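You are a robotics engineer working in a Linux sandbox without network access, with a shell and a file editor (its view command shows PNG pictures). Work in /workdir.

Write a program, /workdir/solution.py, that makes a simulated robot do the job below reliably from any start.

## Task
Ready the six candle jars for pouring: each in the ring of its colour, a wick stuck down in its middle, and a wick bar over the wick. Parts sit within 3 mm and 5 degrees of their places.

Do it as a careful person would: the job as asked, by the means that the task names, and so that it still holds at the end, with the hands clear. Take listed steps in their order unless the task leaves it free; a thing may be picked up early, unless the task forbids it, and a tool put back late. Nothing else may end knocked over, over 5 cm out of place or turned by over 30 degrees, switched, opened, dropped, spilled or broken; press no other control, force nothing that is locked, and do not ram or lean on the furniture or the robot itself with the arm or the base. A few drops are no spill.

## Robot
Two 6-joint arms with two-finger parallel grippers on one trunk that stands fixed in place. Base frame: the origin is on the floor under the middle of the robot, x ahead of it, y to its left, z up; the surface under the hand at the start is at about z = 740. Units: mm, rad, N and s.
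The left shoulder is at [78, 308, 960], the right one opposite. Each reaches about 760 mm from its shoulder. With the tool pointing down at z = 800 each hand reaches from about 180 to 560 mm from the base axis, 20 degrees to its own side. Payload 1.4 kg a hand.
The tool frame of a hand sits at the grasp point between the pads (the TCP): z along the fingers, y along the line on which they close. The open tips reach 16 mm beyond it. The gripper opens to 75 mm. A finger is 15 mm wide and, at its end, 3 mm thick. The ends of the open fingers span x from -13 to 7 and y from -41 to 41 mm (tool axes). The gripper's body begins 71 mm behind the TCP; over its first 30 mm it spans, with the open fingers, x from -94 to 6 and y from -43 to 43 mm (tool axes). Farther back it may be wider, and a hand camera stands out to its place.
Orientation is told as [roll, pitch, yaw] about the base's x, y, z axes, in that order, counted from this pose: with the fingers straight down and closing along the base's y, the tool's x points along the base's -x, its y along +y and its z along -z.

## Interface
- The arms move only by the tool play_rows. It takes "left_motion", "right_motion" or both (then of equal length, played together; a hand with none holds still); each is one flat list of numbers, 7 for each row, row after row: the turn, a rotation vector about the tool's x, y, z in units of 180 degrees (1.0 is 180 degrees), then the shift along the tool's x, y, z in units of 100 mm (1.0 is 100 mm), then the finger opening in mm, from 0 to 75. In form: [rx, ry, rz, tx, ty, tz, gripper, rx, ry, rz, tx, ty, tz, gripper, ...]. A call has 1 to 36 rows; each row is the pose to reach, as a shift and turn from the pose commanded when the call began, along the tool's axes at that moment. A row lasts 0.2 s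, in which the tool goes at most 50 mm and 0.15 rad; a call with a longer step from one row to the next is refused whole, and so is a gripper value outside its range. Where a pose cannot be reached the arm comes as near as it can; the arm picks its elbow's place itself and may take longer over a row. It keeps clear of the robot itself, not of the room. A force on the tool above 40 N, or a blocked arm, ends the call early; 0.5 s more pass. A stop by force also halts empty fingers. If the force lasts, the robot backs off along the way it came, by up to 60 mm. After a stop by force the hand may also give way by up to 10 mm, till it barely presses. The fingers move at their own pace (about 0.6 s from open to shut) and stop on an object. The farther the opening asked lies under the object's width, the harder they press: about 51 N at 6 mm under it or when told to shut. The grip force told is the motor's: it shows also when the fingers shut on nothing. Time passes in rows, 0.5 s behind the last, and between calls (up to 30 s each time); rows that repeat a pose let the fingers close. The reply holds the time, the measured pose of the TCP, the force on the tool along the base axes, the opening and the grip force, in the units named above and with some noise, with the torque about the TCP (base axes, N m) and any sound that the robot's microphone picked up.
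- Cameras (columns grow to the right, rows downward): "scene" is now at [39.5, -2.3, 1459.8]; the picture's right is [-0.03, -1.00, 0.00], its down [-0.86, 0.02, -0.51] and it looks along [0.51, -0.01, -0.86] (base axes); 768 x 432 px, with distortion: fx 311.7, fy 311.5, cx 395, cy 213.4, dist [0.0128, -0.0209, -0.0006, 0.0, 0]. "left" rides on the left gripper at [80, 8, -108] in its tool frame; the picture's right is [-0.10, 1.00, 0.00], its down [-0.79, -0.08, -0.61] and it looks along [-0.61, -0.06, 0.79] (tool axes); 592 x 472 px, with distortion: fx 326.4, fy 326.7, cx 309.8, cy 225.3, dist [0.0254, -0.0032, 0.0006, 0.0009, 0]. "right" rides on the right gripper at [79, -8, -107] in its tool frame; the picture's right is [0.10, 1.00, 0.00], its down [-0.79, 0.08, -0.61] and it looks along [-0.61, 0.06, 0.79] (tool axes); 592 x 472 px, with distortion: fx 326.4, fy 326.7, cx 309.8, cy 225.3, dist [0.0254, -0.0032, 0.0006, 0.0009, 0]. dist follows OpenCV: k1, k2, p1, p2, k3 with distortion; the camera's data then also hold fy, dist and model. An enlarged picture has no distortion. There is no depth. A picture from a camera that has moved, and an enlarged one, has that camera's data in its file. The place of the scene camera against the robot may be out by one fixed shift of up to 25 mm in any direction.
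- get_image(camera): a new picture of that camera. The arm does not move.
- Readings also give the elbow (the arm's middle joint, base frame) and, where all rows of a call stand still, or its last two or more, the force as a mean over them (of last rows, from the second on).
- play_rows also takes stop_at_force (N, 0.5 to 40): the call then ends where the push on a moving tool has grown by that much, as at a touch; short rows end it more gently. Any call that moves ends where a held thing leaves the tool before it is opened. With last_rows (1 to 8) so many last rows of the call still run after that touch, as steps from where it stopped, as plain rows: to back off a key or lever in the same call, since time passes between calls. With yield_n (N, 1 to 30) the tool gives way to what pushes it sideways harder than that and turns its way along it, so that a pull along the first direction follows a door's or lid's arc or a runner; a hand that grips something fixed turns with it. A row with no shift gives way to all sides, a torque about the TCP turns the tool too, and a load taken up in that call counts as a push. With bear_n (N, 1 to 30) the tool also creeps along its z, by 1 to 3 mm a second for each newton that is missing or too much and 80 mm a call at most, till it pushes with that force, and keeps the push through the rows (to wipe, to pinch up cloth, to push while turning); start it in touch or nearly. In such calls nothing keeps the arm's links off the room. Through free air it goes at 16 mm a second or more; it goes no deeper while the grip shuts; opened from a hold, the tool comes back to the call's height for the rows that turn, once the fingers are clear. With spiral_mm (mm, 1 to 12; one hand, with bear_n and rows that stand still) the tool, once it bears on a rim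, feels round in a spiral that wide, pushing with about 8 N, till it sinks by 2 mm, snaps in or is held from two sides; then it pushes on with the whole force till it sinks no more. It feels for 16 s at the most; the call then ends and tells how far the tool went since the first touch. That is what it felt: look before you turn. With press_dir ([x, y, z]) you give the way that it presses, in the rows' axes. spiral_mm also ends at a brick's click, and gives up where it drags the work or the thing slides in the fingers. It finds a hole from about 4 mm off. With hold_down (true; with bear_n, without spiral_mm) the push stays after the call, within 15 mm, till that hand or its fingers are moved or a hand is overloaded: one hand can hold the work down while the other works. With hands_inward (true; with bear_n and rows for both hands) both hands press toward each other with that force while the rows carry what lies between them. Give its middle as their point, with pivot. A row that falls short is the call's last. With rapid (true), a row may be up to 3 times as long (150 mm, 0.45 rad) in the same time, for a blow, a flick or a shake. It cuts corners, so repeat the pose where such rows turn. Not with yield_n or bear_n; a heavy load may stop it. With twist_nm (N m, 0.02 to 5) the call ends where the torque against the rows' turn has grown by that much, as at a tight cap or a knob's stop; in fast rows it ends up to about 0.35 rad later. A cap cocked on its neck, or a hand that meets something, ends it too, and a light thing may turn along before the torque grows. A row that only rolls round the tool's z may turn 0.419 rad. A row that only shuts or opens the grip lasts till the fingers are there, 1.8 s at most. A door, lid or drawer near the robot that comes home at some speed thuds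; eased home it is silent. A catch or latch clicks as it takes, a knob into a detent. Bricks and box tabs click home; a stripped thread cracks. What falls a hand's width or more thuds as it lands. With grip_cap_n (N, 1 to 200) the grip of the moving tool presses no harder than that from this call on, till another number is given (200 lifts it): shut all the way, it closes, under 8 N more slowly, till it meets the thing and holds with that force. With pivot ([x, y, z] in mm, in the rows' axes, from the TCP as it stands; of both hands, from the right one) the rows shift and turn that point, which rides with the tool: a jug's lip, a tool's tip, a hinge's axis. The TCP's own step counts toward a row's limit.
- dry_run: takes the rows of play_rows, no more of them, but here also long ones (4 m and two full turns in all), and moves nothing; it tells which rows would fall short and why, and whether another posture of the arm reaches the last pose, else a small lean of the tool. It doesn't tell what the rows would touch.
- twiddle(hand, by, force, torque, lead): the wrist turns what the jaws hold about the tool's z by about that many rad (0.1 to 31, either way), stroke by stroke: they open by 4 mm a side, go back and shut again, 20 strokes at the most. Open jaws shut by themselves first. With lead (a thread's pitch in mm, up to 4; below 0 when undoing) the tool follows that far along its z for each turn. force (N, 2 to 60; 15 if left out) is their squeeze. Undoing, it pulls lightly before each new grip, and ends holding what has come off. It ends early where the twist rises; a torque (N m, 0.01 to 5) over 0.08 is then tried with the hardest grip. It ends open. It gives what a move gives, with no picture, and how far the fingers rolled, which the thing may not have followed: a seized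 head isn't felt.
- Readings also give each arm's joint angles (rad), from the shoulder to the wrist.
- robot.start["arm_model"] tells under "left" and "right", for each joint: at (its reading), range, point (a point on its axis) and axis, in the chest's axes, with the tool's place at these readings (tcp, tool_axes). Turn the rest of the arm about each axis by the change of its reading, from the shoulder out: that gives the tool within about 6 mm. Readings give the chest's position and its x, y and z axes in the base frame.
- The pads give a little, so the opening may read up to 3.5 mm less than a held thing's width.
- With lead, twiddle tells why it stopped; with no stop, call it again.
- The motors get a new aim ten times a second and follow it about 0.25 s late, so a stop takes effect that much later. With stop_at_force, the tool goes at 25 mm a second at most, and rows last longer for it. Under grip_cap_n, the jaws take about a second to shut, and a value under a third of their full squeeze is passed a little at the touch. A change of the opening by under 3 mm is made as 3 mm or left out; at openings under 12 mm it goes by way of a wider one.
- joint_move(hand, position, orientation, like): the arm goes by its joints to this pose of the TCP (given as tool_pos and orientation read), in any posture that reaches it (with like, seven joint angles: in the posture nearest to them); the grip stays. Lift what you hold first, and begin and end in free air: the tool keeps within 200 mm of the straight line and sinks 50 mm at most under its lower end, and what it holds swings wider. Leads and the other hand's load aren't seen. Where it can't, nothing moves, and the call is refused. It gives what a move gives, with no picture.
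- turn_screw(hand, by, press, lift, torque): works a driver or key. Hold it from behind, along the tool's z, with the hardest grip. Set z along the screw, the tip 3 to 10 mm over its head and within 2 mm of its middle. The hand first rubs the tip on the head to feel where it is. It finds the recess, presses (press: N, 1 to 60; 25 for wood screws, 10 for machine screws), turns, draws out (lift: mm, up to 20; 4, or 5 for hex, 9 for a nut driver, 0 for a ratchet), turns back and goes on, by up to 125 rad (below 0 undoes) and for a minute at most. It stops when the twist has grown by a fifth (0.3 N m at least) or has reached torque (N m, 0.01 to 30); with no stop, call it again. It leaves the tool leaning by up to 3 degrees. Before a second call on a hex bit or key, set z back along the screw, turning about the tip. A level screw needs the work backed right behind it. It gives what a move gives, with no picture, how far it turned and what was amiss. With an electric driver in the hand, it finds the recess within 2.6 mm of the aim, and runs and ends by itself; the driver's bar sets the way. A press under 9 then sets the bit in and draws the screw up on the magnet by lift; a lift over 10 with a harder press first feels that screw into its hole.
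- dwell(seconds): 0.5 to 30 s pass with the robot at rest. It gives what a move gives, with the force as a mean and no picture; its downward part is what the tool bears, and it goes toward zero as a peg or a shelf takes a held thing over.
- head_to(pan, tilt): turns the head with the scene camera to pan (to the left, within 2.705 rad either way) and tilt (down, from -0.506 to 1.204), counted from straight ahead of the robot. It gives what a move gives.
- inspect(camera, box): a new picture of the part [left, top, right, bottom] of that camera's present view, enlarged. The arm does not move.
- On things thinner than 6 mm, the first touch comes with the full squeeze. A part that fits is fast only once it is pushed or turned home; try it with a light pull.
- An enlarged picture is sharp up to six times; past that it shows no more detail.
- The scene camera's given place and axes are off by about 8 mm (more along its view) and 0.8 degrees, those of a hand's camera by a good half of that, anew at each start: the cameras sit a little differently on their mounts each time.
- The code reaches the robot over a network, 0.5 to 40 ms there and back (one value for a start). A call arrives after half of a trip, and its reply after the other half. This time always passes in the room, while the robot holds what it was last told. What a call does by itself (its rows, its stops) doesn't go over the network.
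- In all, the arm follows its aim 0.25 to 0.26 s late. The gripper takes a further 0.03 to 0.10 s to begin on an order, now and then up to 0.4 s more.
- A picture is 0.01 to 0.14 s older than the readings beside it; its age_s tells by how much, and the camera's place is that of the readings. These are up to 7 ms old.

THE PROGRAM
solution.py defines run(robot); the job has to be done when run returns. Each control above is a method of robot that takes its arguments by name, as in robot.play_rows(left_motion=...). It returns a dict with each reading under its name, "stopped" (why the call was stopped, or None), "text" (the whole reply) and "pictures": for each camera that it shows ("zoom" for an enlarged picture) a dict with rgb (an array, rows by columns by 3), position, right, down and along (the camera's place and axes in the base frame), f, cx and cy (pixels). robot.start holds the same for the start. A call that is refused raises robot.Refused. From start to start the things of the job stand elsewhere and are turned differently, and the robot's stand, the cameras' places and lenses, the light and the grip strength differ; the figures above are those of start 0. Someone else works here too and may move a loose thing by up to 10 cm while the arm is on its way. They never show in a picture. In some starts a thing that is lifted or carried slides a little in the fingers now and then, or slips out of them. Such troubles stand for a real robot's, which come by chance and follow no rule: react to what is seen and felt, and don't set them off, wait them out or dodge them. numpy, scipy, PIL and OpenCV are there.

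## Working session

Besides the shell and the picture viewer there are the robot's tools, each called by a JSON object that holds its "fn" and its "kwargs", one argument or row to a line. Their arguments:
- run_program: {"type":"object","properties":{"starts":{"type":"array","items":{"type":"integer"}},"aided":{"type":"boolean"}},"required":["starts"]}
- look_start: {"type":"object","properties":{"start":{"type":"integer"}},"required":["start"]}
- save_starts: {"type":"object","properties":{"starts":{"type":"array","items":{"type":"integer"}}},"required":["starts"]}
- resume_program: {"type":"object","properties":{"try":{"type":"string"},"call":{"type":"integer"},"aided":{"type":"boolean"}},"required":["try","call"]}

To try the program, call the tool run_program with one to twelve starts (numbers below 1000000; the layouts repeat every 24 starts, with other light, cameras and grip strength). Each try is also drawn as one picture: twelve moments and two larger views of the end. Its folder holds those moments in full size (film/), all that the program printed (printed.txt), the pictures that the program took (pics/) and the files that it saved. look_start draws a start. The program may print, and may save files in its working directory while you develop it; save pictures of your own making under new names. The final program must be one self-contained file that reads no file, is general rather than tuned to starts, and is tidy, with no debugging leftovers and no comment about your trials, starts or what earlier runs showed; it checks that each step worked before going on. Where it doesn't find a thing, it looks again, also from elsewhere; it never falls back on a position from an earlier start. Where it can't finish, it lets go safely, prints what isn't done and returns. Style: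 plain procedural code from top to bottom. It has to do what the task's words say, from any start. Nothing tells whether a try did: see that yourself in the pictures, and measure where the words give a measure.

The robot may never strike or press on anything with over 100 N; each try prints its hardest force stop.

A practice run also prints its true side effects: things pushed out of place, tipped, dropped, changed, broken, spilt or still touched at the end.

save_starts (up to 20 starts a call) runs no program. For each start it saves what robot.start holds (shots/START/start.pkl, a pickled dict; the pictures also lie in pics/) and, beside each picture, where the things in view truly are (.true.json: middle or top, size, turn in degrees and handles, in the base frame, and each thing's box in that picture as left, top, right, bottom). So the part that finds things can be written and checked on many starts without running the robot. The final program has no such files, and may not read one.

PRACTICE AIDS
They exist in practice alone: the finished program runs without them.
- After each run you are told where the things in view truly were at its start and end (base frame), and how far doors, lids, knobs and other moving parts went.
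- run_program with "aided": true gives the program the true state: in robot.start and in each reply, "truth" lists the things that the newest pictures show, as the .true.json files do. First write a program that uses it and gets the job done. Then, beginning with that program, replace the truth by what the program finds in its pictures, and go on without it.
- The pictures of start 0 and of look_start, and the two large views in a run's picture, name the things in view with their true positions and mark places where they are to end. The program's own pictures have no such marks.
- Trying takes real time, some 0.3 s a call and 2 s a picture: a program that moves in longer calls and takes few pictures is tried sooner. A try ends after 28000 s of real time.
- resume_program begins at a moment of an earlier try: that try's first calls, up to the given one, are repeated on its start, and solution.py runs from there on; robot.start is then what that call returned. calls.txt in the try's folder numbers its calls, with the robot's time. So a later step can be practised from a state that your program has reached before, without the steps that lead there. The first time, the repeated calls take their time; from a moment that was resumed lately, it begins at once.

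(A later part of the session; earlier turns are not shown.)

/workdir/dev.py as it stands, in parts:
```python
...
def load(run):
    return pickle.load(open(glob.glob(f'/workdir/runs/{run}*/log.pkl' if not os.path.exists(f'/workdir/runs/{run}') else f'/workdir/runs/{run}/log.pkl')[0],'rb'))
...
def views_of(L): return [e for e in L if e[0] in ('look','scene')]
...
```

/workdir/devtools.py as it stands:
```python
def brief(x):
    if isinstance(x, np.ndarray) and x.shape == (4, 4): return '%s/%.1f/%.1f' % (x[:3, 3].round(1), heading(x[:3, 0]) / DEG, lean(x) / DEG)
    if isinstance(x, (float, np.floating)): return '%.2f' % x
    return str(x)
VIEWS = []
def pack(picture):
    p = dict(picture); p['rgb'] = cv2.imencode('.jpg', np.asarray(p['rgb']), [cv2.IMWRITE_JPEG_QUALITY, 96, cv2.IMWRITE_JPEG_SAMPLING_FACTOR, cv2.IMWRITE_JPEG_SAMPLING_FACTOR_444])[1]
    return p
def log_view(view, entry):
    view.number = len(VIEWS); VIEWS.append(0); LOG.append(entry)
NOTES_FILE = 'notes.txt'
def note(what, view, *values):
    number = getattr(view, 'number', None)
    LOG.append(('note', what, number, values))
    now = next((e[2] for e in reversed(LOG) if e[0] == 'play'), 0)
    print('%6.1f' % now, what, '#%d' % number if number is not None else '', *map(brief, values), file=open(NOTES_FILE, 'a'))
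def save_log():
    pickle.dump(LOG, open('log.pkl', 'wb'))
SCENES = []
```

{"fn": "resume_program", "kwargs": {
  "try": "022_start8",
  "call": 474,
  "aided": true
}}

```text
start 8: the program ran to its end; ended at 795 s after 158 calls; force stops 0; side effects: none; picture: runs/039_start8/film.png
truly, at the start (base frame, mm): candle jar middle [350.0, 164.0, 770.0], turned 35.0 degrees; tabbed wick middle [366.0, -114.0, 789.0], turned -91.0 degrees; wick bar middle [626.0, -79.0, 747.0], turned 3.0 degrees; candle jar middle [731.0, 427.0, 770.0], turned 100.0 degrees; tabbed wick middle [364.0, -174.0, 789.0], turned -91.0 degrees; wick bar middle [539.0, -140.0, 747.0], turned -170.0 degrees; candle jar middle [448.0, 484.0, 770.0], turned -110.0 degrees; tabbed wick middle [363.0, -234.0, 789.0], turned -91.0 degrees; wick bar middle [515.0, -251.0, 747.0], turned -22.0 degrees; candle jar middle [675.0, 289.0, 770.0], turned 66.0 degrees; tabbed wick middle [426.0, -115.0, 789.0], turned -91.0 degrees; wick bar middle [652.0, -249.0, 747.0], turned -9.0 degrees; candle jar middle [315.0, 335.0, 770.0], turned -158.0 degrees; tabbed wick middle [424.0, -175.0, 789.0], turned -91.0 degrees; wick bar middle [548.0, -318.0, 747.0], turned 157.0 degrees; candle jar middle [615.0, 397.0, 770.0], turned 128.0 degrees
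truly, at the end (base frame, mm): candle jar middle [566.0, 90.0, 783.0], turned 36.0 degrees; tabbed wick middle [570.0, 178.0, 803.0], turned -53.0 degrees; wick bar middle [626.0, -79.0, 747.0], turned 3.0 degrees; candle jar middle [474.0, 90.0, 783.0], turned 78.0 degrees; tabbed wick middle [567.0, 104.0, 803.0], turned -60.0 degrees; wick bar middle [539.0, -140.0, 747.0], turned -170.0 degrees; candle jar middle [566.0, 182.0, 783.0], turned -147.0 degrees; tabbed wick middle [558.0, 9.0, 802.0], turned -69.0 degrees; candle jar middle [475.0, -3.0, 782.0], turned 17.0 degrees; wick bar middle [652.0, -249.0, 747.0], turned -9.0 degrees; candle jar middle [474.0, 182.0, 782.0], turned -180.0 degrees; tabbed wick middle [423.0, -176.0, 789.0], turned -91.0 degrees; candle jar middle [566.0, -2.0, 782.0], turned 74.0 degrees; tabbed wick middle [466.0, 79.0, 803.0], turned -37.0 degrees; wick bar middle [746.0, -289.0, 747.0], turned -139.0 degrees; leaflet middle [825.0, -2.0, 873.0], turned -91.0 degrees
[array([-0.4,  1.2, 10. ]), array([-7.8, -8. ,  0.1])]
ring 4 [(' jar', [475.0, 90.0, 782.0], 0), ('wick', [476.0, 90.0, 802.0], 0)] -> after tilt [(' jar', [421.0, 121.0, 892.0], 2), ('wick', [413.0, 110.0, 912.0], 2)] support in the middle 0.48
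ring 3 [('wick', [475.0, 181.0, 802.0], 0), (' jar', [475.0, 182.0, 782.0], 0)] -> after tilt [('wick', [412.0, 185.0, 915.0], 1), (' jar', [415.0, 199.0, 895.0], 1)] support in the middle 0.27
ring 1 [(' jar', [567.0, 90.0, 782.0], 0), ('wick', [568.0, 89.0, 802.0], 0)] -> after tilt [(' jar', [512.0, 111.0, 894.0], 1), ('wick', [514.0, 124.0, 914.0], 1)] support in the middle 0.41
ring 2 [('wick', [566.0, -1.0, 802.0], 0), (' jar', [566.0, -2.0, 782.0], 0)] -> after tilt [('wick', [510.0, -19.0, 914.0], 1), (' jar', [518.0, -31.0, 895.0], 1)] support in the middle 0.06
```

```bash
cd /workdir && cat > t44.py <<'E'
from dev import *
np.set_printoptions(precision=1,suppress=True,linewidth=200)
for run in sorted(x.split('/')[1] for x in glob.glob('runs/022_start[89]/log.pkl')+glob.glob('runs/022_start1[02]/log.pkl')+glob.glob('runs/026_*/log.pkl')):
    L=load(run); V=views_of(L); jar={}; pend=None; ring=None
    for i,e in enumerate(L):
        if e[0]!='note': continue
        w,v=e[1],e[3]
        if w=='MOVE': ring=v[2]
        if w=='sunk': sunk=v
        if w=='press': p=v
        if w=='eased': pend=(ring,jar.get(ring),sunk,p,v)
        if w=='measure' and v[0]=='jar' and V[e[2]][0]=='scene':
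            jar[v[1]]=np.r_[v[3][:2],v[5]]
            if pend and pend[0]==v[1] and pend[1] is not None:
                print(run,'ring',v[1],'jar',pend[1],'->',jar[v[1]],'lean %.1f'%pend[2][1],'press',pend[3][1],'eased',pend[4][1],'foot moved',pend[4][0]-pend[3][0]); pend=None
L=load('039_start8'); print([t for e in L if e[0]=='play' for t in (e[8].get('truth') or []) if 'wick' in t['name']][0])
E
python3 t44.py
```

```text
022_start10 ring 0 jar [0.1 0.  0.2] -> [0.1 0.  0.2] lean 0.4 press [-4.4 -3.   8.2] eased [-5.1 -1.9  0.2] foot moved [1.8 1.3 3.2]
022_start10 ring 1 jar [0.  0.6 0.1] -> [-0.1  0.6  0.1] lean 0.3 press [-3.2 -0.5  9.8] eased [-8.2 -2.2  0.5] foot moved [1.5 0.7 2.3]
022_start10 ring 2 jar [-0.4  0.3  0.1] -> [-0.4  0.4  0.1] lean 0.7 press [ 1.6  0.  11.9] eased [-8.7 -2.3  2.3] foot moved [1.7 0.3 2.3]
022_start10 ring 3 jar [-0.5  0.2  0.1] -> [-0.6  0.1  0.1] lean 0.5 press [-3.1 -1.2  9.4] eased [-0.8  0.2  0.6] foot moved [1.5 1.5 2.3]
022_start10 ring 4 jar [-1.1 -0.4  0.1] -> [-1.1 -0.4  0.1] lean 0.2 press [1.3 0.6 9.8] eased [4.4 3.  1.2] foot moved [0.8 1.  1.7]
022_start10 ring 5 jar [-0.6 -0.7  0.1] -> [-0.6 -0.7  0.1] lean 0.8 press [-0.2 -0.3  9. ] eased [-6.1 -2.6  0.5] foot moved [0.1 0.3 1.4]
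022_start12 ring 0 jar [0.1 0.7 1.6] -> [-0.   0.5  1.7] lean 0.1 press [ 1.  -0.7 11.5] eased [-7.9  1.7  1.4] foot moved [ 3.  -0.8  2.3]
022_start12 ring 0 jar [-0.   0.5  1.7] -> [0.2 0.6 1.6] lean 0.3 press [ 1.3 -0.9 10. ] eased [-7.3  1.4  1.5] foot moved [ 1.  -0.3  1.3]
022_start12 ring 1 jar [-0.9  0.2  0.1] -> [-0.8  0.2  0. ] lean 0.6 press [-0.9 -0.3  8.7] eased [ 2.7 -0.7  4.5] foot moved [ 1.5 -0.3  2.7]
022_start12 ring 2 jar [-0.4 -0.6  0.1] -> [-0.4 -0.6  0.1] lean 0.2 press [4.1 2.3 7.9] eased [-4.4 -2.3  0.6] foot moved [0.8 0.7 2.6]
022_start12 ring 3 jar [-0.9 -0.3  0.1] -> [-0.8 -0.8  0.1] lean 0.6 press [ 1.3  1.  10.1] eased [4.  4.3 2.2] foot moved [-0.7 -0.9  4.2]
022_start12 ring 3 jar [-0.8 -0.8  0.1] -> [-0.7 -0.9  0.1] lean 1.2 press [-1.8  1.7  7.7] eased [4.8 0.2 4. ] foot moved [ 1.7 -0.5  1.7]
022_start12 ring 4 jar [-0.8  0.1  0.1] -> [-0.7  0.1  0.1] lean 1.0 press [ 2.8  3.  10.3] eased [-2.5 -3.7  1.4] foot moved [1.5 0.7 2.6]
022_start12 ring 5 jar [ 0.3 -0.3  0.1] -> [ 0.3 -0.3  0.1] lean 0.3 press [3.7 2.7 9.1] eased [2.1 0.6 1. ] foot moved [0.7 0.4 1.8]
022_start12 ring 2 jar [-0.4  0.4  0.1] -> [-0.2  0.3  0.1] lean 0.2 press [ 2.1  2.  10.1] eased [-3.4 -1.2  1. ] foot moved [1.2 0.9 3. ]
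022_start8 ring 0 jar [-0.2  1.2  1.9] -> [-0.1  1.2  1.8] lean 0.4 press [-2.4  1.5  9.9] eased [-6.6  2.3 -0.1] foot moved [ 1.5 -0.5  0.9]
022_start8 ring 1 jar [ 0.1 -0.2  0.1] -> [ 0.3 -0.2  0.1] lean 0.4 press [ 2.1 -1.  10.6] eased [-11.6   4.3   1. ] foot moved [ 1.7 -0.9  1.1]
022_start8 ring 1 jar [ 0.3 -0.2  0.1] -> [ 0.4 -0.2  0.1] lean 0.2 press [-3.2  0.1 10. ] eased [ 4.9 -2.   1.3] foot moved [ 1.5 -1.6  1.6]
022_start8 ring 2 jar [-0.5  0.4  0.2] -> [-0.8  0.1  0.1] lean 0.4 press [2.6 1.4 9. ] eased [-8.5 -5.5  1.7] foot moved [1.1 0.7 3. ]
022_start8 ring 3 jar [ 0.1 -0.1  0.2] -> [ 0.1 -0.2  0.2] lean 0.6 press [-0.4  0.4  9.4] eased [ 2.8 -0.4  3.8] foot moved [ 1.5 -0.8  1. ]
022_start8 ring 4 jar [0.1 0.2 0.1] -> [0.1 0.2 0.1] lean 0.1 press [3.  3.9 9.8] eased [5.7 5.  4.5] foot moved [1.6 1.2 3.4]
022_start8 ring 4 jar [ 0.4 -0.4  0.1] -> [-0.7  0.5  0.2] lean 0.4 press [-0.2  0.   8.2] eased [6.6 5.6 2.6] foot moved [ 1.7 -0.1  2.4]
022_start8 ring 4 jar [-0.7  0.5  0.2] -> [-1.1  0.5  0.2] lean 0.5 press [ 0.4 -0.7 10.6] eased [-1.1  0.1  2.5] foot moved [ 0.7 -0.5  0.9]
022_start8 ring 4 jar [-0.9  0.4  0.2] -> [-0.8  0.7  0.2] lean 0.3 press [-0.1 -0.3 10.2] eased [-2.1 -1.   1.2] foot moved [2.7 1.7 4.5]
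022_start8 ring 5 jar [ 0.  -0.6  0.2] -> [ 0.1 -0.6  0.1] lean 0.1 press [ 3.6  3.7 10.9] eased [-7.1 -4.5  0.6] foot moved [0.4 0.2 2. ]
022_start9 ring 0 jar [-0.7  0.5  0.1] -> [-0.5  0.4  0.1] lean 0.2 press [-3.8  0.4 11.7] eased [-4.5  1.2  2. ] foot moved [ 2.3 -0.9  1.6]
022_start9 ring 1 jar [-0.7  0.5  0.1] -> [-0.7  0.5  0.1] lean 0.1 press [ 1.2 -0.3  9.9] eased [-3.1  0.7  0.8] foot moved [ 1.7 -0.9  1.3]
022_start9 ring 2 jar [-0.3  0.5  0.2] -> [-0.3  0.5  0.2] lean 0.5 press [0.7 0.  9.4] eased [-9.9 -6.2  1.2] foot moved [ 1.2 -0.2  2.8]
022_start9 ring 2 jar [-0.3  0.5  0.2] -> [-0.4  0.5  0.2] lean 0.5 press [ 2.6  1.3 10.3] eased [0.2 0.2 2. ] foot moved [1.8 0.3 3.3]
022_start9 ring 2 jar [-0.4  0.5  0.2] -> [-0.4  0.5  0.2] lean 0.5 press [0.2 0.5 9.6] eased [-1.5 -0.5  2.7] foot moved [2.2 0.6 3.5]
022_start9 ring 2 jar [-0.4  0.5  0.2] -> [-0.5  0.5  0.2] lean 0.2 press [-1.2 -0.6  8.5] eased [-7.7 -4.   0.3] foot moved [ 2.  -0.   2.9]
022_start9 ring 4 jar [ 0.2 -0.1  0.2] -> [ 0.2 -0.2  0.2] lean 0.3 press [1.3 1.2 9.3] eased [-1.3 -2.4  1.6] foot moved [1.8 1.  3. ]
022_start9 ring 5 jar [-0.9  0.4  0.1] -> [-1.   0.4  0.1] lean 0.3 press [3.1 1.2 8.9] eased [-3.6 -3.4  2.2] foot moved [0.6 0.5 2. ]
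026_start0 ring 0 jar [ 0.1 -0.1  0.1] -> [-0.4 -0.5  0.1] lean 0.2 press [-2.   0.4  8.2] eased [-3.2 -1.1  2.6] foot moved [1.3 1.6 1.9]
026_start0 ring 2 jar [0.1 0.6 0.1] -> [-0.4 -0.1  0.1] lean 0.3 press [1.5 1.4 3.1] eased [-6.7 -0.7 -0.1] foot moved [0.5 0.2 0.5]
026_start1 ring 0 jar [ 0.3 -0.2  0.1] -> [-1.1  0.2  0.1] lean 0.6 press [-0.8 -1.5 11. ] eased [-5.5  3.   0.3] foot moved [ 2.2 -0.3  3.2]
026_start1 ring 2 jar [-0.4 -0.   0.1] -> [-0.3 -0.1  0.1] lean 0.3 press [3.  2.5 6.1] eased [ 5.   1.7 -0.9] foot moved [-0.  -0.5  1.5]
026_start3 ring 0 jar [-1.  -0.   0.1] -> [0.4 0.2 0.1] lean 0.6 press [ 1.1 -0.7  9.5] eased [ 0.  -0.3  2. ] foot moved [ 1.4 -1.   2. ]
026_start3 ring 2 jar [-0.1  0.6  0. ] -> [-1.   0.2  0.1] lean 0.8 press [-0.4 -0.7  3.6] eased [-5.2 -1.2 -0.5] foot moved [0.5 0.2 0.8]
{'name': 'tabbed wick', 'centre': [570.0, 178.0, 803.0], 'size': [20.0, 20.0, 88.0], 'yaw': -53.0, 'tilt': 2, 'foot_top_z': [758.0, 847.0]}
```

```bash
cd /workdir && ls runs/036_start8/pics runs/037_start8/pics | grep png | tr '\n' ' '; python3 - <<'E'
from dev import *
a,b=[cv2.imread(sorted(glob.glob('runs/%s_start8/pics/*zoom.png'%k))[0]) for k in ('036','037')]
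print(a.shape); 
c=lambda m: cv2.resize(m[100:300,290:490],None,fx=2.5,fy=2.5,interpolation=cv2.INTER_CUBIC)
d=np.clip(128+3*(a.astype(int)-b),0,255).astype(np.uint8)
cv2.imwrite('v/a.png',np.hstack([c(a),c(b),c(d)]))
E
```

```text
524_scene.png 532_zoom.png 535_left.png 546_left.png 548_left.png 524_scene.png 529_zoom.png 532_left.png 543_left.png 545_left.png (435, 768, 3)
```

View /workdir/v/a.png

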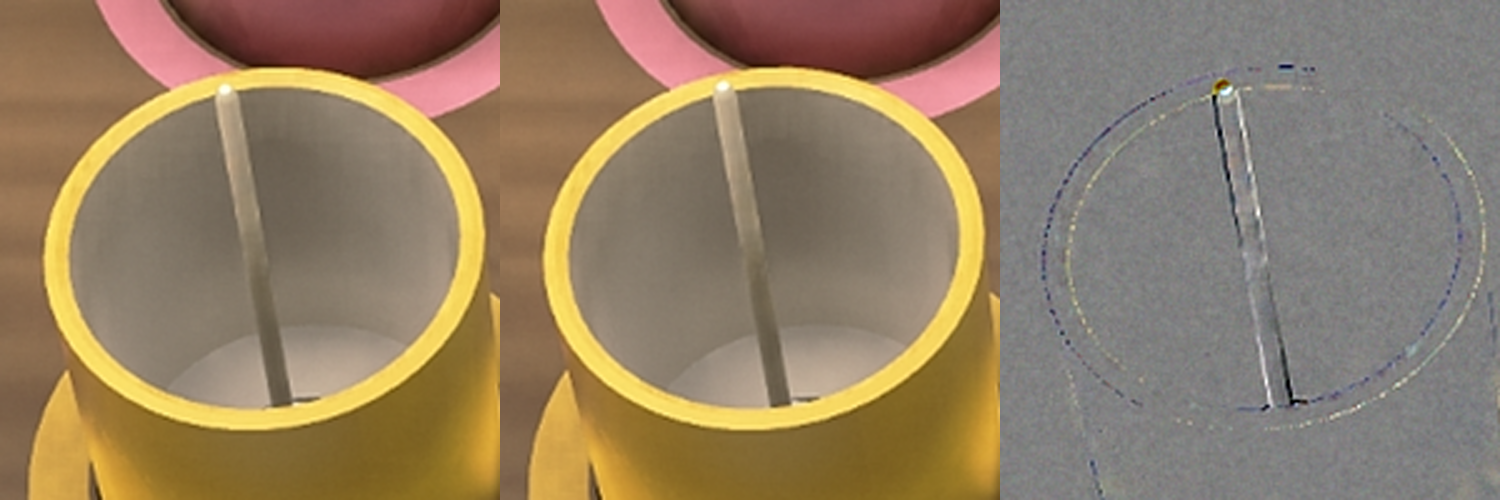

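```bash
cd /workdir; ls; wc -l src/*.py; nproc
```

```text
_resume.py
acc.py
an1.py
an2.py
an3.py
base.py
build.py
dev.py
devrun.py
devtools.py
ed.py
exp1.py
exp10.py
exp11.py
exp12.py
exp13.py
exp14.py
exp15.py
exp16.py
exp16h.py
exp2.py
exp3.py
exp4.py
exp5.py
exp6.py
exp7.py
exp8.py
exp9.py
kin.py
lint.py
mont.py
p1.py
p2.py
p3.py
pics
runs
shots
solution.py
src
src_019
src_020
src_022
start0
state.py
summ.py
t0.py
t1.py
t10.py
t11.py
t12.py
t13.py
t14.py
t15.py
t16.py
t17.py
t18.py
t19.py
t2.py
t20.py
t21.py
t22.py
t23.py
t24.py
t25.py
t26.py
t27.py
t28.py
t29.py
t3.py
t30.py
t31.py
t32.py
t33.py
t34.py
t35.py
t36.py
t37.py
t38.py
t39.py
t4.py
t40.py
t41.py
t42.py
t43.py
t44.py
t5.py
t6.py
t7.py
t8.py
t9.py
tools.py
v
  164 src/a_geom.py
  166 src/b_shapes.py
  172 src/c_vision.py
  273 src/d_arm.py
  389 src/e_scene.py
  264 src/f_plan.py
  281 src/g_hands.py
  149 src/h_job.py
 1858 total
2
```

```bash
cd /workdir; cat src/a_geom.py src/b_shapes.py src/c_vision.py
```

```text
"""Ready six candle jars: jars into their rings, wicks into the jars, bars over the wicks.

Units are mm, rad and N. A pose is a 4 x 4 matrix. The world is the robot's base frame, tied to
the ring board: both arms and the scene camera are calibrated against its rings.
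"""
from collections import Counter
from functools import lru_cache
from itertools import product
from types import SimpleNamespace

import cv2
import numpy as np
from scipy.optimize import least_squares
from scipy.spatial import ConvexHull
from scipy.spatial.transform import Rotation

# ---------------------------------------------------------------- geometry

DEG = np.pi / 180
EZ = np.array([0.0, 0.0, 1.0])


def rx(a):
    c, s = np.cos(a), np.sin(a)
    return np.array([[1, 0, 0], [0, c, -s], [0, s, c]])


def ry(a):
    c, s = np.cos(a), np.sin(a)
    return np.array([[c, 0, s], [0, 1, 0], [-s, 0, c]])


def rz(a):
    c, s = np.cos(a), np.sin(a)
    return np.array([[c, -s, 0], [s, c, 0], [0, 0, 1]])


def rot(vector):
    return cv2.Rodrigues(np.asarray(vector, float))[0]


def rotvec(R):
    return Rotation.from_matrix(R).as_rotvec()


def pose(p=(0, 0, 0), R=np.eye(3)):
    T = np.eye(4)
    T[:3, :3], T[:3, 3] = R, p
    return T


def inv(T):
    return pose(-T[:3, :3].T @ T[:3, 3], T[:3, :3].T)


def apply(T, points):
    return np.asarray(points) @ T[:3, :3].T + T[:3, 3]


def nudged(T, step):
    """T shifted by step[:3] and turned about its own origin by step[3:], both in outer axes."""
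    return pose(T[:3, 3] + step[:3], rot(step[3:]) @ T[:3, :3])


def shifted(T, shift):
    return pose(T[:3, 3] + shift, T[:3, :3])


def step_to(A, B):
    """The step for which nudged(A, step) is B."""
    return np.r_[B[:3, 3] - A[:3, 3], rotvec(B[:3, :3] @ A[:3, :3].T)]


def unit(v):
    return v / (np.linalg.norm(v, axis=-1, keepdims=True) + 1e-12)


def wrap(angle, period=2 * np.pi):
    return (angle + period / 2) % period - period / 2


def heading(v):
    return np.arctan2(v[1], v[0])


def lean(T):
    """Angle between a thing's own z and the vertical."""
    return np.arccos(np.clip(T[2, 2], -1, 1))


def upright(T):
    return pose(T[:3, 3], rz(heading(T[:3, 0])))


# ---------------------------------------------------------------- the arm's kinematics
# Joints: yaw, shoulder, elbow, wrist pitch, wrist swing, roll. With all at 0 the tool points down.

SIDE = {"left": 1, "right": -1}
DOWN = np.diag([-1.0, 1.0, -1.0])
UPPER_ARM, FOREARM, WRIST = 264.0, np.array([245.0, 0, 60]), 74.0
TO_TCP = np.array([-44, 0, -166.3])
STRAIGHT = -np.arctan2(FOREARM[0], FOREARM[2])
Q_MIN = np.array([-2.5, -1.5, STRAIGHT + 0.12, -3.05, -1.48, -2.01])
Q_MAX = np.array([2.5, 2.0, 1.42, -0.07, 1.48, 2.01])


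def shoulder(hand):
    return np.array([60.0, 300.0 * SIDE[hand], 960.0])


def chain(hand, q):
    """The tool's pose, and a point on and the direction of each joint's axis."""
    R0 = rz(q[0])
    R1 = R0 @ ry(q[1])
    R2 = R1 @ ry(q[2])
    R3 = R2 @ ry(q[3])
    R4 = R3 @ rx(q[4])
    R5 = R4 @ rz(q[5])
    points = np.cumsum([shoulder(hand), 20 * R0[:, 0], UPPER_ARM * R1[:, 2], R2 @ FOREARM,
                        -WRIST * R3[:, 2], np.zeros(3)], axis=0)
    axes = np.array([EZ, R0[:, 1], R0[:, 1], R0[:, 1], R3[:, 0], R4[:, 2]])
    return pose(points[5] + R5 @ TO_TCP, R5 @ DOWN), points, axes


def forward(hand, q):
    return chain(hand, q)[0]


def inverse(hand, T):
    """Joint angles for a tool pose; out of reach, the elbow comes out straight."""
    R = T[:3, :3] @ DOWN
    w = T[:3, 3] - R @ TO_TCP - shoulder(hand)
    yaw = heading(w)
    M = rz(-yaw) @ R
    pitch = np.arctan2(M[0, 2], M[2, 2])
    r = np.hypot(w[0], w[1]) - 20 + WRIST * np.sin(pitch)
    z = w[2] + WRIST * np.cos(pitch)
    fore = np.linalg.norm(FOREARM)
    bend = np.arccos(np.clip((r * r + z * z - UPPER_ARM ** 2 - fore ** 2) / (2 * UPPER_ARM * fore), -1, 1))
    lift = np.arctan2(r, z) - np.arctan2(fore * np.sin(bend), UPPER_ARM + fore * np.cos(bend))
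    elbow = bend + STRAIGHT
    return np.array([yaw, lift, elbow, pitch - lift - elbow, -np.arcsin(np.clip(M[1, 2], -1, 1)),
                     np.arctan2(M[1, 0], M[1, 1])])


def within_limits(q, margin=0.0):
    return bool(np.all(q > Q_MIN + margin) and np.all(q < Q_MAX - margin))


def tool_axes(yaw, tilt, roll=0.0):
    """Fingers tilted from straight down toward the heading yaw, the camera on the low side."""
    return rz(yaw) @ rx(roll) @ ry(-tilt) @ DOWN


def gravity_torque(hand, q):
    """What the arm's own weight loads each joint with, in N m."""
    T, points, axes = chain(hand, q)
    centres = np.vstack([(points[1:4] + points[2:5]) / 2, points[4], apply(T, [-40, 0, -100])])
    mass = np.array([1.47, 0.98, 0.47, 0.4, 0.6])
    carried = np.arange(1, 6) >= np.arange(6)[:, None]
    lever = ((centres - points[:, None]) * (mass * carried)[..., None]).sum(1)
    return -9.81e-3 * (axes[:, 0] * lever[:, 1] - axes[:, 1] * lever[:, 0])


# ---------------------------------------------------------------- shapes
# A part's origin is the middle of its underside, the board's and the card's the middle of its top.

TABLE = 740.0
BOARD_HALF, BOARD_TOP = np.array([95.0, 140.0]), 760.0
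CARD_HALF, CARD_TOP = np.array([95.0, 55.0]), 745.0
RINGS = np.array([[x, y, 0] for x in (46.0, -46.0) for y in (92.0, 0.0, -92.0)])
RING_OUTER, POCKET_RADIUS, POCKET_DEPTH = 37.0, 29.0, 8.0
JAR_RADIUS, JAR_BORE, JAR_HEIGHT, JAR_FLOOR = 28.0, 25.0, 60.0, 6.0
TAB_RADIUS, TAB_HEIGHT, WICK_RADIUS, WICK_HEIGHT = 10.0, 1.9, 1.4, 88.0
BAR_HALF, BAR_HEIGHT, BOSS_HALF, BOSS_HEIGHT = np.array([38.0, 8.5]), 14.0, np.array([22.0, 8.5]), 4.0
SLOT_HALF = np.array([8.0, 3.5])
JAR_FLANK, JAR_FOOT = (26.9, 27.8), 26.0


def circle(radius, z, count):
    a = (np.arange(count) + 0.5) * 2 * np.pi / count
    return np.c_[radius * np.cos(a), radius * np.sin(a), np.full(count, z)]


def prism(radius, low, high, count=16):
    return np.vstack([circle(radius, low, count), circle(radius, high, count)])


def block(half, low, high):
    return np.array([[x * half[0], y * half[1], z] for x in (-1, 1) for y in (-1, 1) for z in (low, high)])


# The corners of each shape's convex pieces.
PIECES = {
    "jar": [prism(JAR_RADIUS, 0, JAR_HEIGHT, 24)],
    "wick": [prism(TAB_RADIUS, 0, TAB_HEIGHT, 12), prism(WICK_RADIUS, 0, WICK_HEIGHT, 4)],
    "bar": [block(BAR_HALF, BOSS_HEIGHT, BAR_HEIGHT), block(BOSS_HALF, 0, BOSS_HEIGHT)],
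}


def hand_pieces(hand, width):
    """Both fingers, the gripper's body, its motor, the camera's stalk and the camera, in tool axes."""
    profile = [(6, 16, 2.5), (-3, 15, 2.5), (6, 0, 5), (-18, 0, 5), (6, -64, 26), (-60, -44, 12), (-80, -64, 12)]
    fingers = [np.array([[x, side * (width / 2 + t), z] for x, z, thick in profile for t in (0, thick)])
               for side in (-1, 1)]
    y = 8 * SIDE[hand]
    camera = np.array([[x, y + t, z] for x, z in ((100, -124), (86, -106), (66, -120), (84, -138)) for t in (-14, 14)])
    return fingers + [block((50, 43), -95, -58) + [-44, 0, 0], prism(30, -190, -93, 8) + [-44, 0, 0],
                      block((45, 10), -132, -116) + [30, y, 0], camera]


def skin(pieces, spacing):
    """Points all over the faces of convex pieces."""
    points = []
    for corners in pieces:
        for a, b, c in corners[ConvexHull(corners).simplices]:
            count = int(max(np.linalg.norm([b - a, c - a, c - b], axis=1)) / spacing) + 1
            i, j = np.triu_indices(count + 1)
            points.append(a + np.outer(count - j, b - a) / count + np.outer(i, c - a) / count)
    points = np.vstack(list(pieces) + points)
    return points[np.unique(np.round(points / spacing), axis=0, return_index=True)[1]]


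@lru_cache(None)
def part_skin(kind):
    return skin(PIECES[kind], 5.0)


@lru_cache(None)
def hand_skin(hand, width):
    """Points on the fingers, and on the rest of the hand."""
    pieces = hand_pieces(hand, width)
    return skin(pieces[:2], 4.0), skin(pieces[2:], 6.0)


def round_edge(radius, z, up, outward, eye, count):
    """Points and tangents of the circle between a flat face (up: +-1) and a round one (outward: +-1)."""
    points, radial = circle(radius, z, count), circle(1, 0, count)
    view = unit(eye - points)
    seen = (up * view[:, 2] > 0.03) | ((outward > 0) & ((radial * view).sum(1) > 0.1))
    return points[seen], np.cross(EZ, radial)[seen]


def straight_edge(a, b, spacing=3.0):
    count = max(3, int(np.linalg.norm(b - a) / spacing))
    return a + np.outer((np.arange(count) + 1) / (count + 1), b - a), np.tile(unit(b - a), (count, 1))


def flanks(radii, low, high, eye, spacing=3.0):
    """The two lines along which a round body stands out against its background."""
    spread = np.arccos(min(1.0, radii[1] / np.hypot(eye[0], eye[1])))
    sides = [rz(heading(eye) + side * spread)[:, 0] for side in (-1, 1)]
    return [straight_edge(radii[0] * side + low * EZ, radii[1] * side + high * EZ, spacing) for side in sides]


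def block_edges(half, low, high, eye, top_only=False):
    corners = block(half, low, high)
    facing = [[eye[k] < corners[0, k] - 3, eye[k] > corners[7, k] + 3] for k in range(3)]
    edges = []
    for i in range(8):
        bits = (i >> 2, i >> 1 & 1, i & 1)
        for k in range(3):
            if not bits[k] and any(facing[m][bits[m]] for m in range(3) if m != k):
                if not top_only or (bits[2] and facing[2][1]):
                    edges.append(straight_edge(corners[i], corners[i + (4 >> k)], min(3.0, half[0] / 3)))
    return edges


def outline(kind, eye):
    """Points and tangents of the edges that a shape shows to an eye, all in the shape's own axes."""
    if kind == "jar":
        edges = [round_edge(JAR_RADIUS, JAR_HEIGHT, 1, 1, eye, 48), round_edge(JAR_BORE, JAR_HEIGHT, 1, -1, eye, 48),
                 round_edge(JAR_FOOT, 0, -1, 1, eye, 36)] + flanks(JAR_FLANK, 0, JAR_HEIGHT, eye)
    elif kind == "wick":
        edges = [round_edge(TAB_RADIUS, TAB_HEIGHT, 1, 1, eye, 32), round_edge(TAB_RADIUS, 0, -1, 1, eye, 24)]
        edges += flanks((WICK_RADIUS, WICK_RADIUS), 10, WICK_HEIGHT - 2, eye)
    elif kind == "wick end":
        edges = flanks((WICK_RADIUS, WICK_RADIUS), WICK_HEIGHT - 22, WICK_HEIGHT - 2, eye, 1.5)
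    elif kind == "bar":
        edges = block_edges(BAR_HALF, BOSS_HEIGHT, BAR_HEIGHT, eye) + block_edges(SLOT_HALF, 0, BAR_HEIGHT, eye, True)
    elif kind == "card":
        edges = block_edges(CARD_HALF, TABLE - CARD_TOP, 0, eye, True)
    elif kind == "ring":
        edges = [round_edge(RING_OUTER, 0, 1, -1, eye, 48), round_edge(POCKET_RADIUS, 0, 1, -1, eye, 48)]
    else:
        rings = [(middle, outline("ring", eye - middle)) for middle in RINGS]
        edges = [(points[::2] + middle, tangents[::2]) for middle, (points, tangents) in rings]
    return np.vstack([e[0] for e in edges]), np.vstack([e[1] for e in edges])


# Obstacles are upright columns. Their footprint is what lies within thickness of the line that runs
# round a rectangle at the distance radius: a box, a disc or a ring.

def column(T, top, half=(0, 0), thickness=0.0, radius=0.0):
    return [T[0, 3], T[1, 3], heading(T[:3, 0]), half[0], half[1], thickness, radius, top]


def plan_distances(columns, points):
    """Seen from above, how far each point (across) is from each column (down)."""
    x, y, yaw, half_x, half_y, thickness, radius, _ = np.array(columns).T[..., None]
    dx, dy, c, s = points[:, 0] - x, points[:, 1] - y, np.cos(yaw), np.sin(yaw)
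    u, v = np.maximum(np.abs(c * dx + s * dy) - half_x, 0), np.maximum(np.abs(c * dy - s * dx) - half_y, 0)
    return np.maximum(np.abs(np.sqrt(u * u + v * v) - radius) - thickness, 0)


def clearance(columns, points, enough=20.0):
    """The least distance of these points from the columns, up to enough."""
    columns, centre = np.array(columns), points.mean(0)
    spread = np.linalg.norm(points[:, :2] - centre[:2], axis=1).max()
    near = plan_distances(columns, centre[None])[:, 0] < spread + enough
    near &= columns[:, -1] > points[:, 2].min() - enough
    if not near.any():
        return enough
    columns = columns[near]
    points = points[points[:, 2] < columns[:, -1].max() + enough]
    above = np.maximum(points[:, 2] - columns[:, -1:], 0)
    return min(enough, np.sqrt(np.min(plan_distances(columns, points) ** 2 + above ** 2)))


def columns_of(kind, T):
    """A part as obstacles."""
    z = T[2, 3]
    if kind == "jar" and lean(T) < 5 * DEG:
        return [column(T, z + JAR_HEIGHT, thickness=(JAR_RADIUS - JAR_BORE) / 2, radius=(JAR_RADIUS + JAR_BORE) / 2)]
    if kind == "wick" and lean(T) < 5 * DEG:
        return [column(T, z + TAB_HEIGHT, thickness=TAB_RADIUS), column(T, z + WICK_HEIGHT, thickness=WICK_RADIUS)]
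    corners = apply(T, np.vstack(PIECES[kind]))
    centre, size, turn = cv2.minAreaRect(corners[:, :2].astype(np.float32))
    return [column(pose([*centre, 0], rz(turn * DEG)), corners[:, 2].max(), np.array(size) / 2)]

# ---------------------------------------------------------------- pictures and edge fitting

def make_view(picture):
    """A picture with its camera, and its edges as double-angle vectors of at most unit length."""
    axes = Rotation.from_matrix(np.array([picture[k] for k in ("right", "down", "along")], float).T).as_matrix()
    rgb = cv2.GaussianBlur(np.asarray(picture["rgb"], np.float32), (0, 0), 0.7)
    gx, gy = (cv2.Scharr(rgb, -1, dx, 1 - dx) / 32 for dx in (1, 0))
    edges = np.dstack([(gx * gx - gy * gy).sum(2), 2 * (gx * gy).sum(2)])
    power = np.hypot(edges[..., 0], edges[..., 1])
    noise = 6 * np.median(power) + 4
    edges /= (cv2.dilate(power, np.ones((3, 3))) + noise)[..., None]
    return SimpleNamespace(
        given=pose(picture["position"], axes), camera=pose(picture["position"], axes), rgb=rgb, edges=edges,
        noise=np.sqrt(noise), masked=np.zeros(power.shape, np.uint8), dist=picture.get("dist"),
        focal=np.array([picture["f"], picture.get("fy") or picture["f"]]), middle=np.array([picture["cx"], picture["cy"]]))


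def project(view, points):
    v = (points - view.camera[:3, 3]) @ view.camera[:3, :3]
    n = v[..., :2] / np.maximum(v[..., 2:], 5.0)
    if view.dist is not None:
        k1, k2, p1, p2 = view.dist[:4]
        x, y = np.clip(n[..., 0], -1.5, 1.5), np.clip(n[..., 1], -1.5, 1.5)
        r2 = x * x + y * y
        n = n * (1 + k1 * r2 + k2 * r2 * r2)[..., None] + np.stack(
            [2 * p1 * x * y + p2 * (r2 + 2 * x * x), p1 * (r2 + 2 * y * y) + 2 * p2 * x * y], -1)
    return n * view.focal + view.middle


def sample(image, pixels):
    """The image at an array of pixel positions; zero outside it."""
    grid = np.asarray(pixels, np.float32)
    values = cv2.remap(image, grid.reshape(-1, grid.shape[-2], 2), None, cv2.INTER_LINEAR)
    return values.reshape(grid.shape[:-1] + image.shape[2:])


def cover(view, pieces, margin=3):
    """Mask of the picture's pixels that these convex pieces cover."""
    mask = np.zeros(view.masked.shape, np.uint8)
    for corners in pieces:
        if ((corners - view.camera[:3, 3]) @ view.camera[:3, 2]).min() > 10:
            hull = cv2.convexHull(np.clip(project(view, corners), -4000, 4000).astype(np.int32))
            cv2.fillConvexPoly(mask, hull, 1)
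    return cv2.dilate(mask, np.ones((2 * margin + 1,) * 2, np.uint8))


def visible_outline(view, kind, T, hidden):
    """The outline in the shape's own axes, without what is off the picture or hidden."""
    points, tangents = outline(kind, apply(inv(T), view.camera[:3, 3]))
    if len(points) == 0:
        return points, tangents
    free = cv2.copyMakeBorder(1 - hidden[4:-4, 4:-4], 4, 4, 4, 4, cv2.BORDER_CONSTANT).astype(np.float32)
    seen = sample(free, project(view, apply(T, points))) > 0.5
    return points[seen], tangents[seen]


def image_outline(view, points, tangents):
    """Pixels and unit normals of an outline."""
    pixels = project(view, points)
    along = unit(project(view, points + 0.3 * tangents) - pixels)
    return pixels, along[..., ::-1] * [1, -1]


def shift_rates(view, points, normals, T, spread):
    """How many pixels each edge point moves across its edge for each column of spread."""
    pixels = project(view, points)
    moves = spread[:3].T[:, None] + np.cross(spread[3:].T[:, None], points - T[:3, 3])
    return (((project(view, points + 1e-3 * moves) - pixels) * normals).sum(-1) * 1e3).T


def search(view, kind, T, spread, hidden):
    """Coarse to fine, the w for which the outline at nudged(T, spread @ w) lies best on edges."""
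    rng, size = np.random.default_rng(0), spread.shape[1]
    local, local_tangents = visible_outline(view, kind, T, np.zeros_like(hidden))
    if len(local) < 12:
        return np.zeros(size)
    keep = rng.permutation(len(local))[:140]
    arms, tangents = local[keep] @ T[:3, :3].T, local_tangents[keep] @ T[:3, :3].T
    rates = shift_rates(view, arms + T[:3, 3], image_outline(view, arms + T[:3, 3], tangents)[1], T, spread)
    metric = rates.T @ rates / len(rates)
    reach = np.sqrt(np.clip(np.linalg.eigvalsh(metric), 0, None))
    blur = 1.0
    while np.prod(np.maximum(1, 2.5 * reach / blur)) > 1500:
        blur *= 1.3
    edges = view.edges * (1 - hidden[..., None])
    w = np.vstack([np.zeros(size), rng.uniform(-2.2, 2.2, (1500, size))])
    while True:
        steps = w @ spread.T
        turns = Rotation.from_rotvec(steps[:, 3:]).as_matrix().transpose(0, 2, 1)
        pixels, n = image_outline(view, arms @ turns + (T[:3, 3] + steps[:, :3])[:, None], tangents @ turns)
        found = sample(cv2.GaussianBlur(edges, (0, 0), blur) * max(1.0, blur / 1.2), pixels)
        score = (found[..., 0] * (n[..., 0] ** 2 - n[..., 1] ** 2) + found[..., 1] * 2 * n[..., 0] * n[..., 1]).mean(1)
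        w = w[np.argsort(0.004 * (w * w).sum(1) - score)[:25]]
        if blur < 0.8:
            return w[0]
        jitter = np.linalg.cholesky(np.linalg.inv(4 * np.eye(size) + metric / blur ** 2))
        w = np.vstack([w, np.repeat(w, 24, axis=0) + rng.normal(0, 0.8, (600, size)) @ jitter.T])
        blur *= 0.65


def edge_offsets(view, pixels, normals, reach):
    """How far along each normal the nearest clear edge lies, in pixels; NaN where there is none."""
    s = np.arange(-reach - 1, reach + 1.01, 0.25)
    line = pixels[:, None] + normals[:, None] * s[:, None]
    colours = sample(view.rgb, line)
    slope = np.linalg.norm(colours[:, 4:] - colours[:, :-4], axis=2)
    s, found = s[2:-2], sample(view.edges, line)[:, 2:-2]
    double = np.c_[normals[:, 0] ** 2 - normals[:, 1] ** 2, 2 * normals[:, 0] * normals[:, 1]]
    aligned = (found * double[:, None]).sum(2) > 0.3
    peak = aligned[:, 2:-2] & (slope[:, 2:-2] >= np.max([slope[:, k:k + len(s) - 4] for k in range(5)], axis=0))
    merit = np.where(peak, np.sqrt(slope[:, 2:-2]) / (1 + (s[2:-2] / reach) ** 2), 0)
    best, rows = merit.argmax(1) + 2, np.arange(len(pixels))
    weight = np.clip(slope - 0.7 * slope[rows, best][:, None], 0, None) * (np.abs(s - s[best][:, None]) < 1.1) + 1e-9
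    return np.where(merit.max(1) > 0, (weight * s).sum(1) / weight.sum(1), np.nan)


def fit(view, kind, T, spread, hidden=None):
    """Fits a shape to the picture's edges, near T.

    The columns of spread are the steps by which it may be off. The result has the pose, the number
    of edge points in view, the share of them that lie on an edge, and the fit's information matrix.
    """
    hidden = view.masked if hidden is None else view.masked | hidden
    w = search(view, kind, T, spread, hidden)
    near = np.clip(0.65 * view.focal[0] / np.linalg.norm((T - view.camera)[:3, 3]), 1.0, 1.6)
    for reach in (3.0, 2.0, 1.5, 1.5, 1.5):
        at = nudged(T, spread @ w)
        local, tangents = visible_outline(view, kind, at, hidden)
        if len(local) < 12:
            return SimpleNamespace(pose=T, count=0, support=0.0, information=np.zeros((6, 6)))
        points = apply(at, local)
        pixels, normals = image_outline(view, points, tangents @ at[:3, :3].T)
        offsets = np.nan_to_num(edge_offsets(view, pixels, normals, reach), nan=99.0)
        weight = (offsets < 9) / (1 + (offsets / (0.4 * reach)) ** 2)
        rates = shift_rates(view, points, normals, at, np.eye(6))
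        information = rates.T @ (rates * weight[:, None])
        pull = spread.T @ rates.T @ (weight * offsets) - w
        w = w + np.linalg.solve(spread.T @ information @ spread + np.eye(len(w)), pull)
    return SimpleNamespace(pose=nudged(T, spread @ w), count=len(local), support=np.mean(np.abs(offsets) < near),
                           information=information)


def leeway(shift, turn=0.0, axes=np.eye(3)):
    """A spread for fit: how far a pose may be off along and about three axes."""
    sizes = np.r_[np.broadcast_to(shift, 3), np.broadcast_to(turn, 3)]
    return (np.kron(np.eye(2), axes) * sizes)[:, sizes > 0]


def scan(view, kind, turns, places):
    """How well a shape's outline lies on the picture's edges, for each of many turns (down) and places (across)."""
    edges, scores = cv2.GaussianBlur(view.edges, (0, 0), 1.2), np.zeros((len(turns), len(places)))
    size = 0.3 * (view.camera[2, 3] - TABLE)
    tiles = np.floor(places[:, 0] / size) * 1000 + np.floor(places[:, 1] / size)
    for tile in np.unique(tiles):
        part = places[tiles == tile]
        for k, R in enumerate(turns):
            T = pose(part.mean(0), R)
            local, tangents = outline(kind, apply(inv(T), view.camera[:3, 3]))
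            skip = max(1, len(local) // 50)
            arms = local[::skip] @ R.T
            n = image_outline(view, arms + T[:3, 3], tangents[::skip] @ R.T)[1]
            double = np.c_[n[:, 0] ** 2 - n[:, 1] ** 2, 2 * n[:, 0] * n[:, 1]].ravel() / len(n)
            found = sample(edges, project(view, part[:, None] + arms))
            scores[k, tiles == tile] = found.reshape(len(part), -1) @ double
    return scores


def grid(low, high, spacing, z):
    x, y = np.meshgrid(np.arange(low[0], high[0], spacing), np.arange(low[1], high[1], spacing))
    return np.c_[x.ravel(), y.ravel(), np.full(x.size, z)]
```

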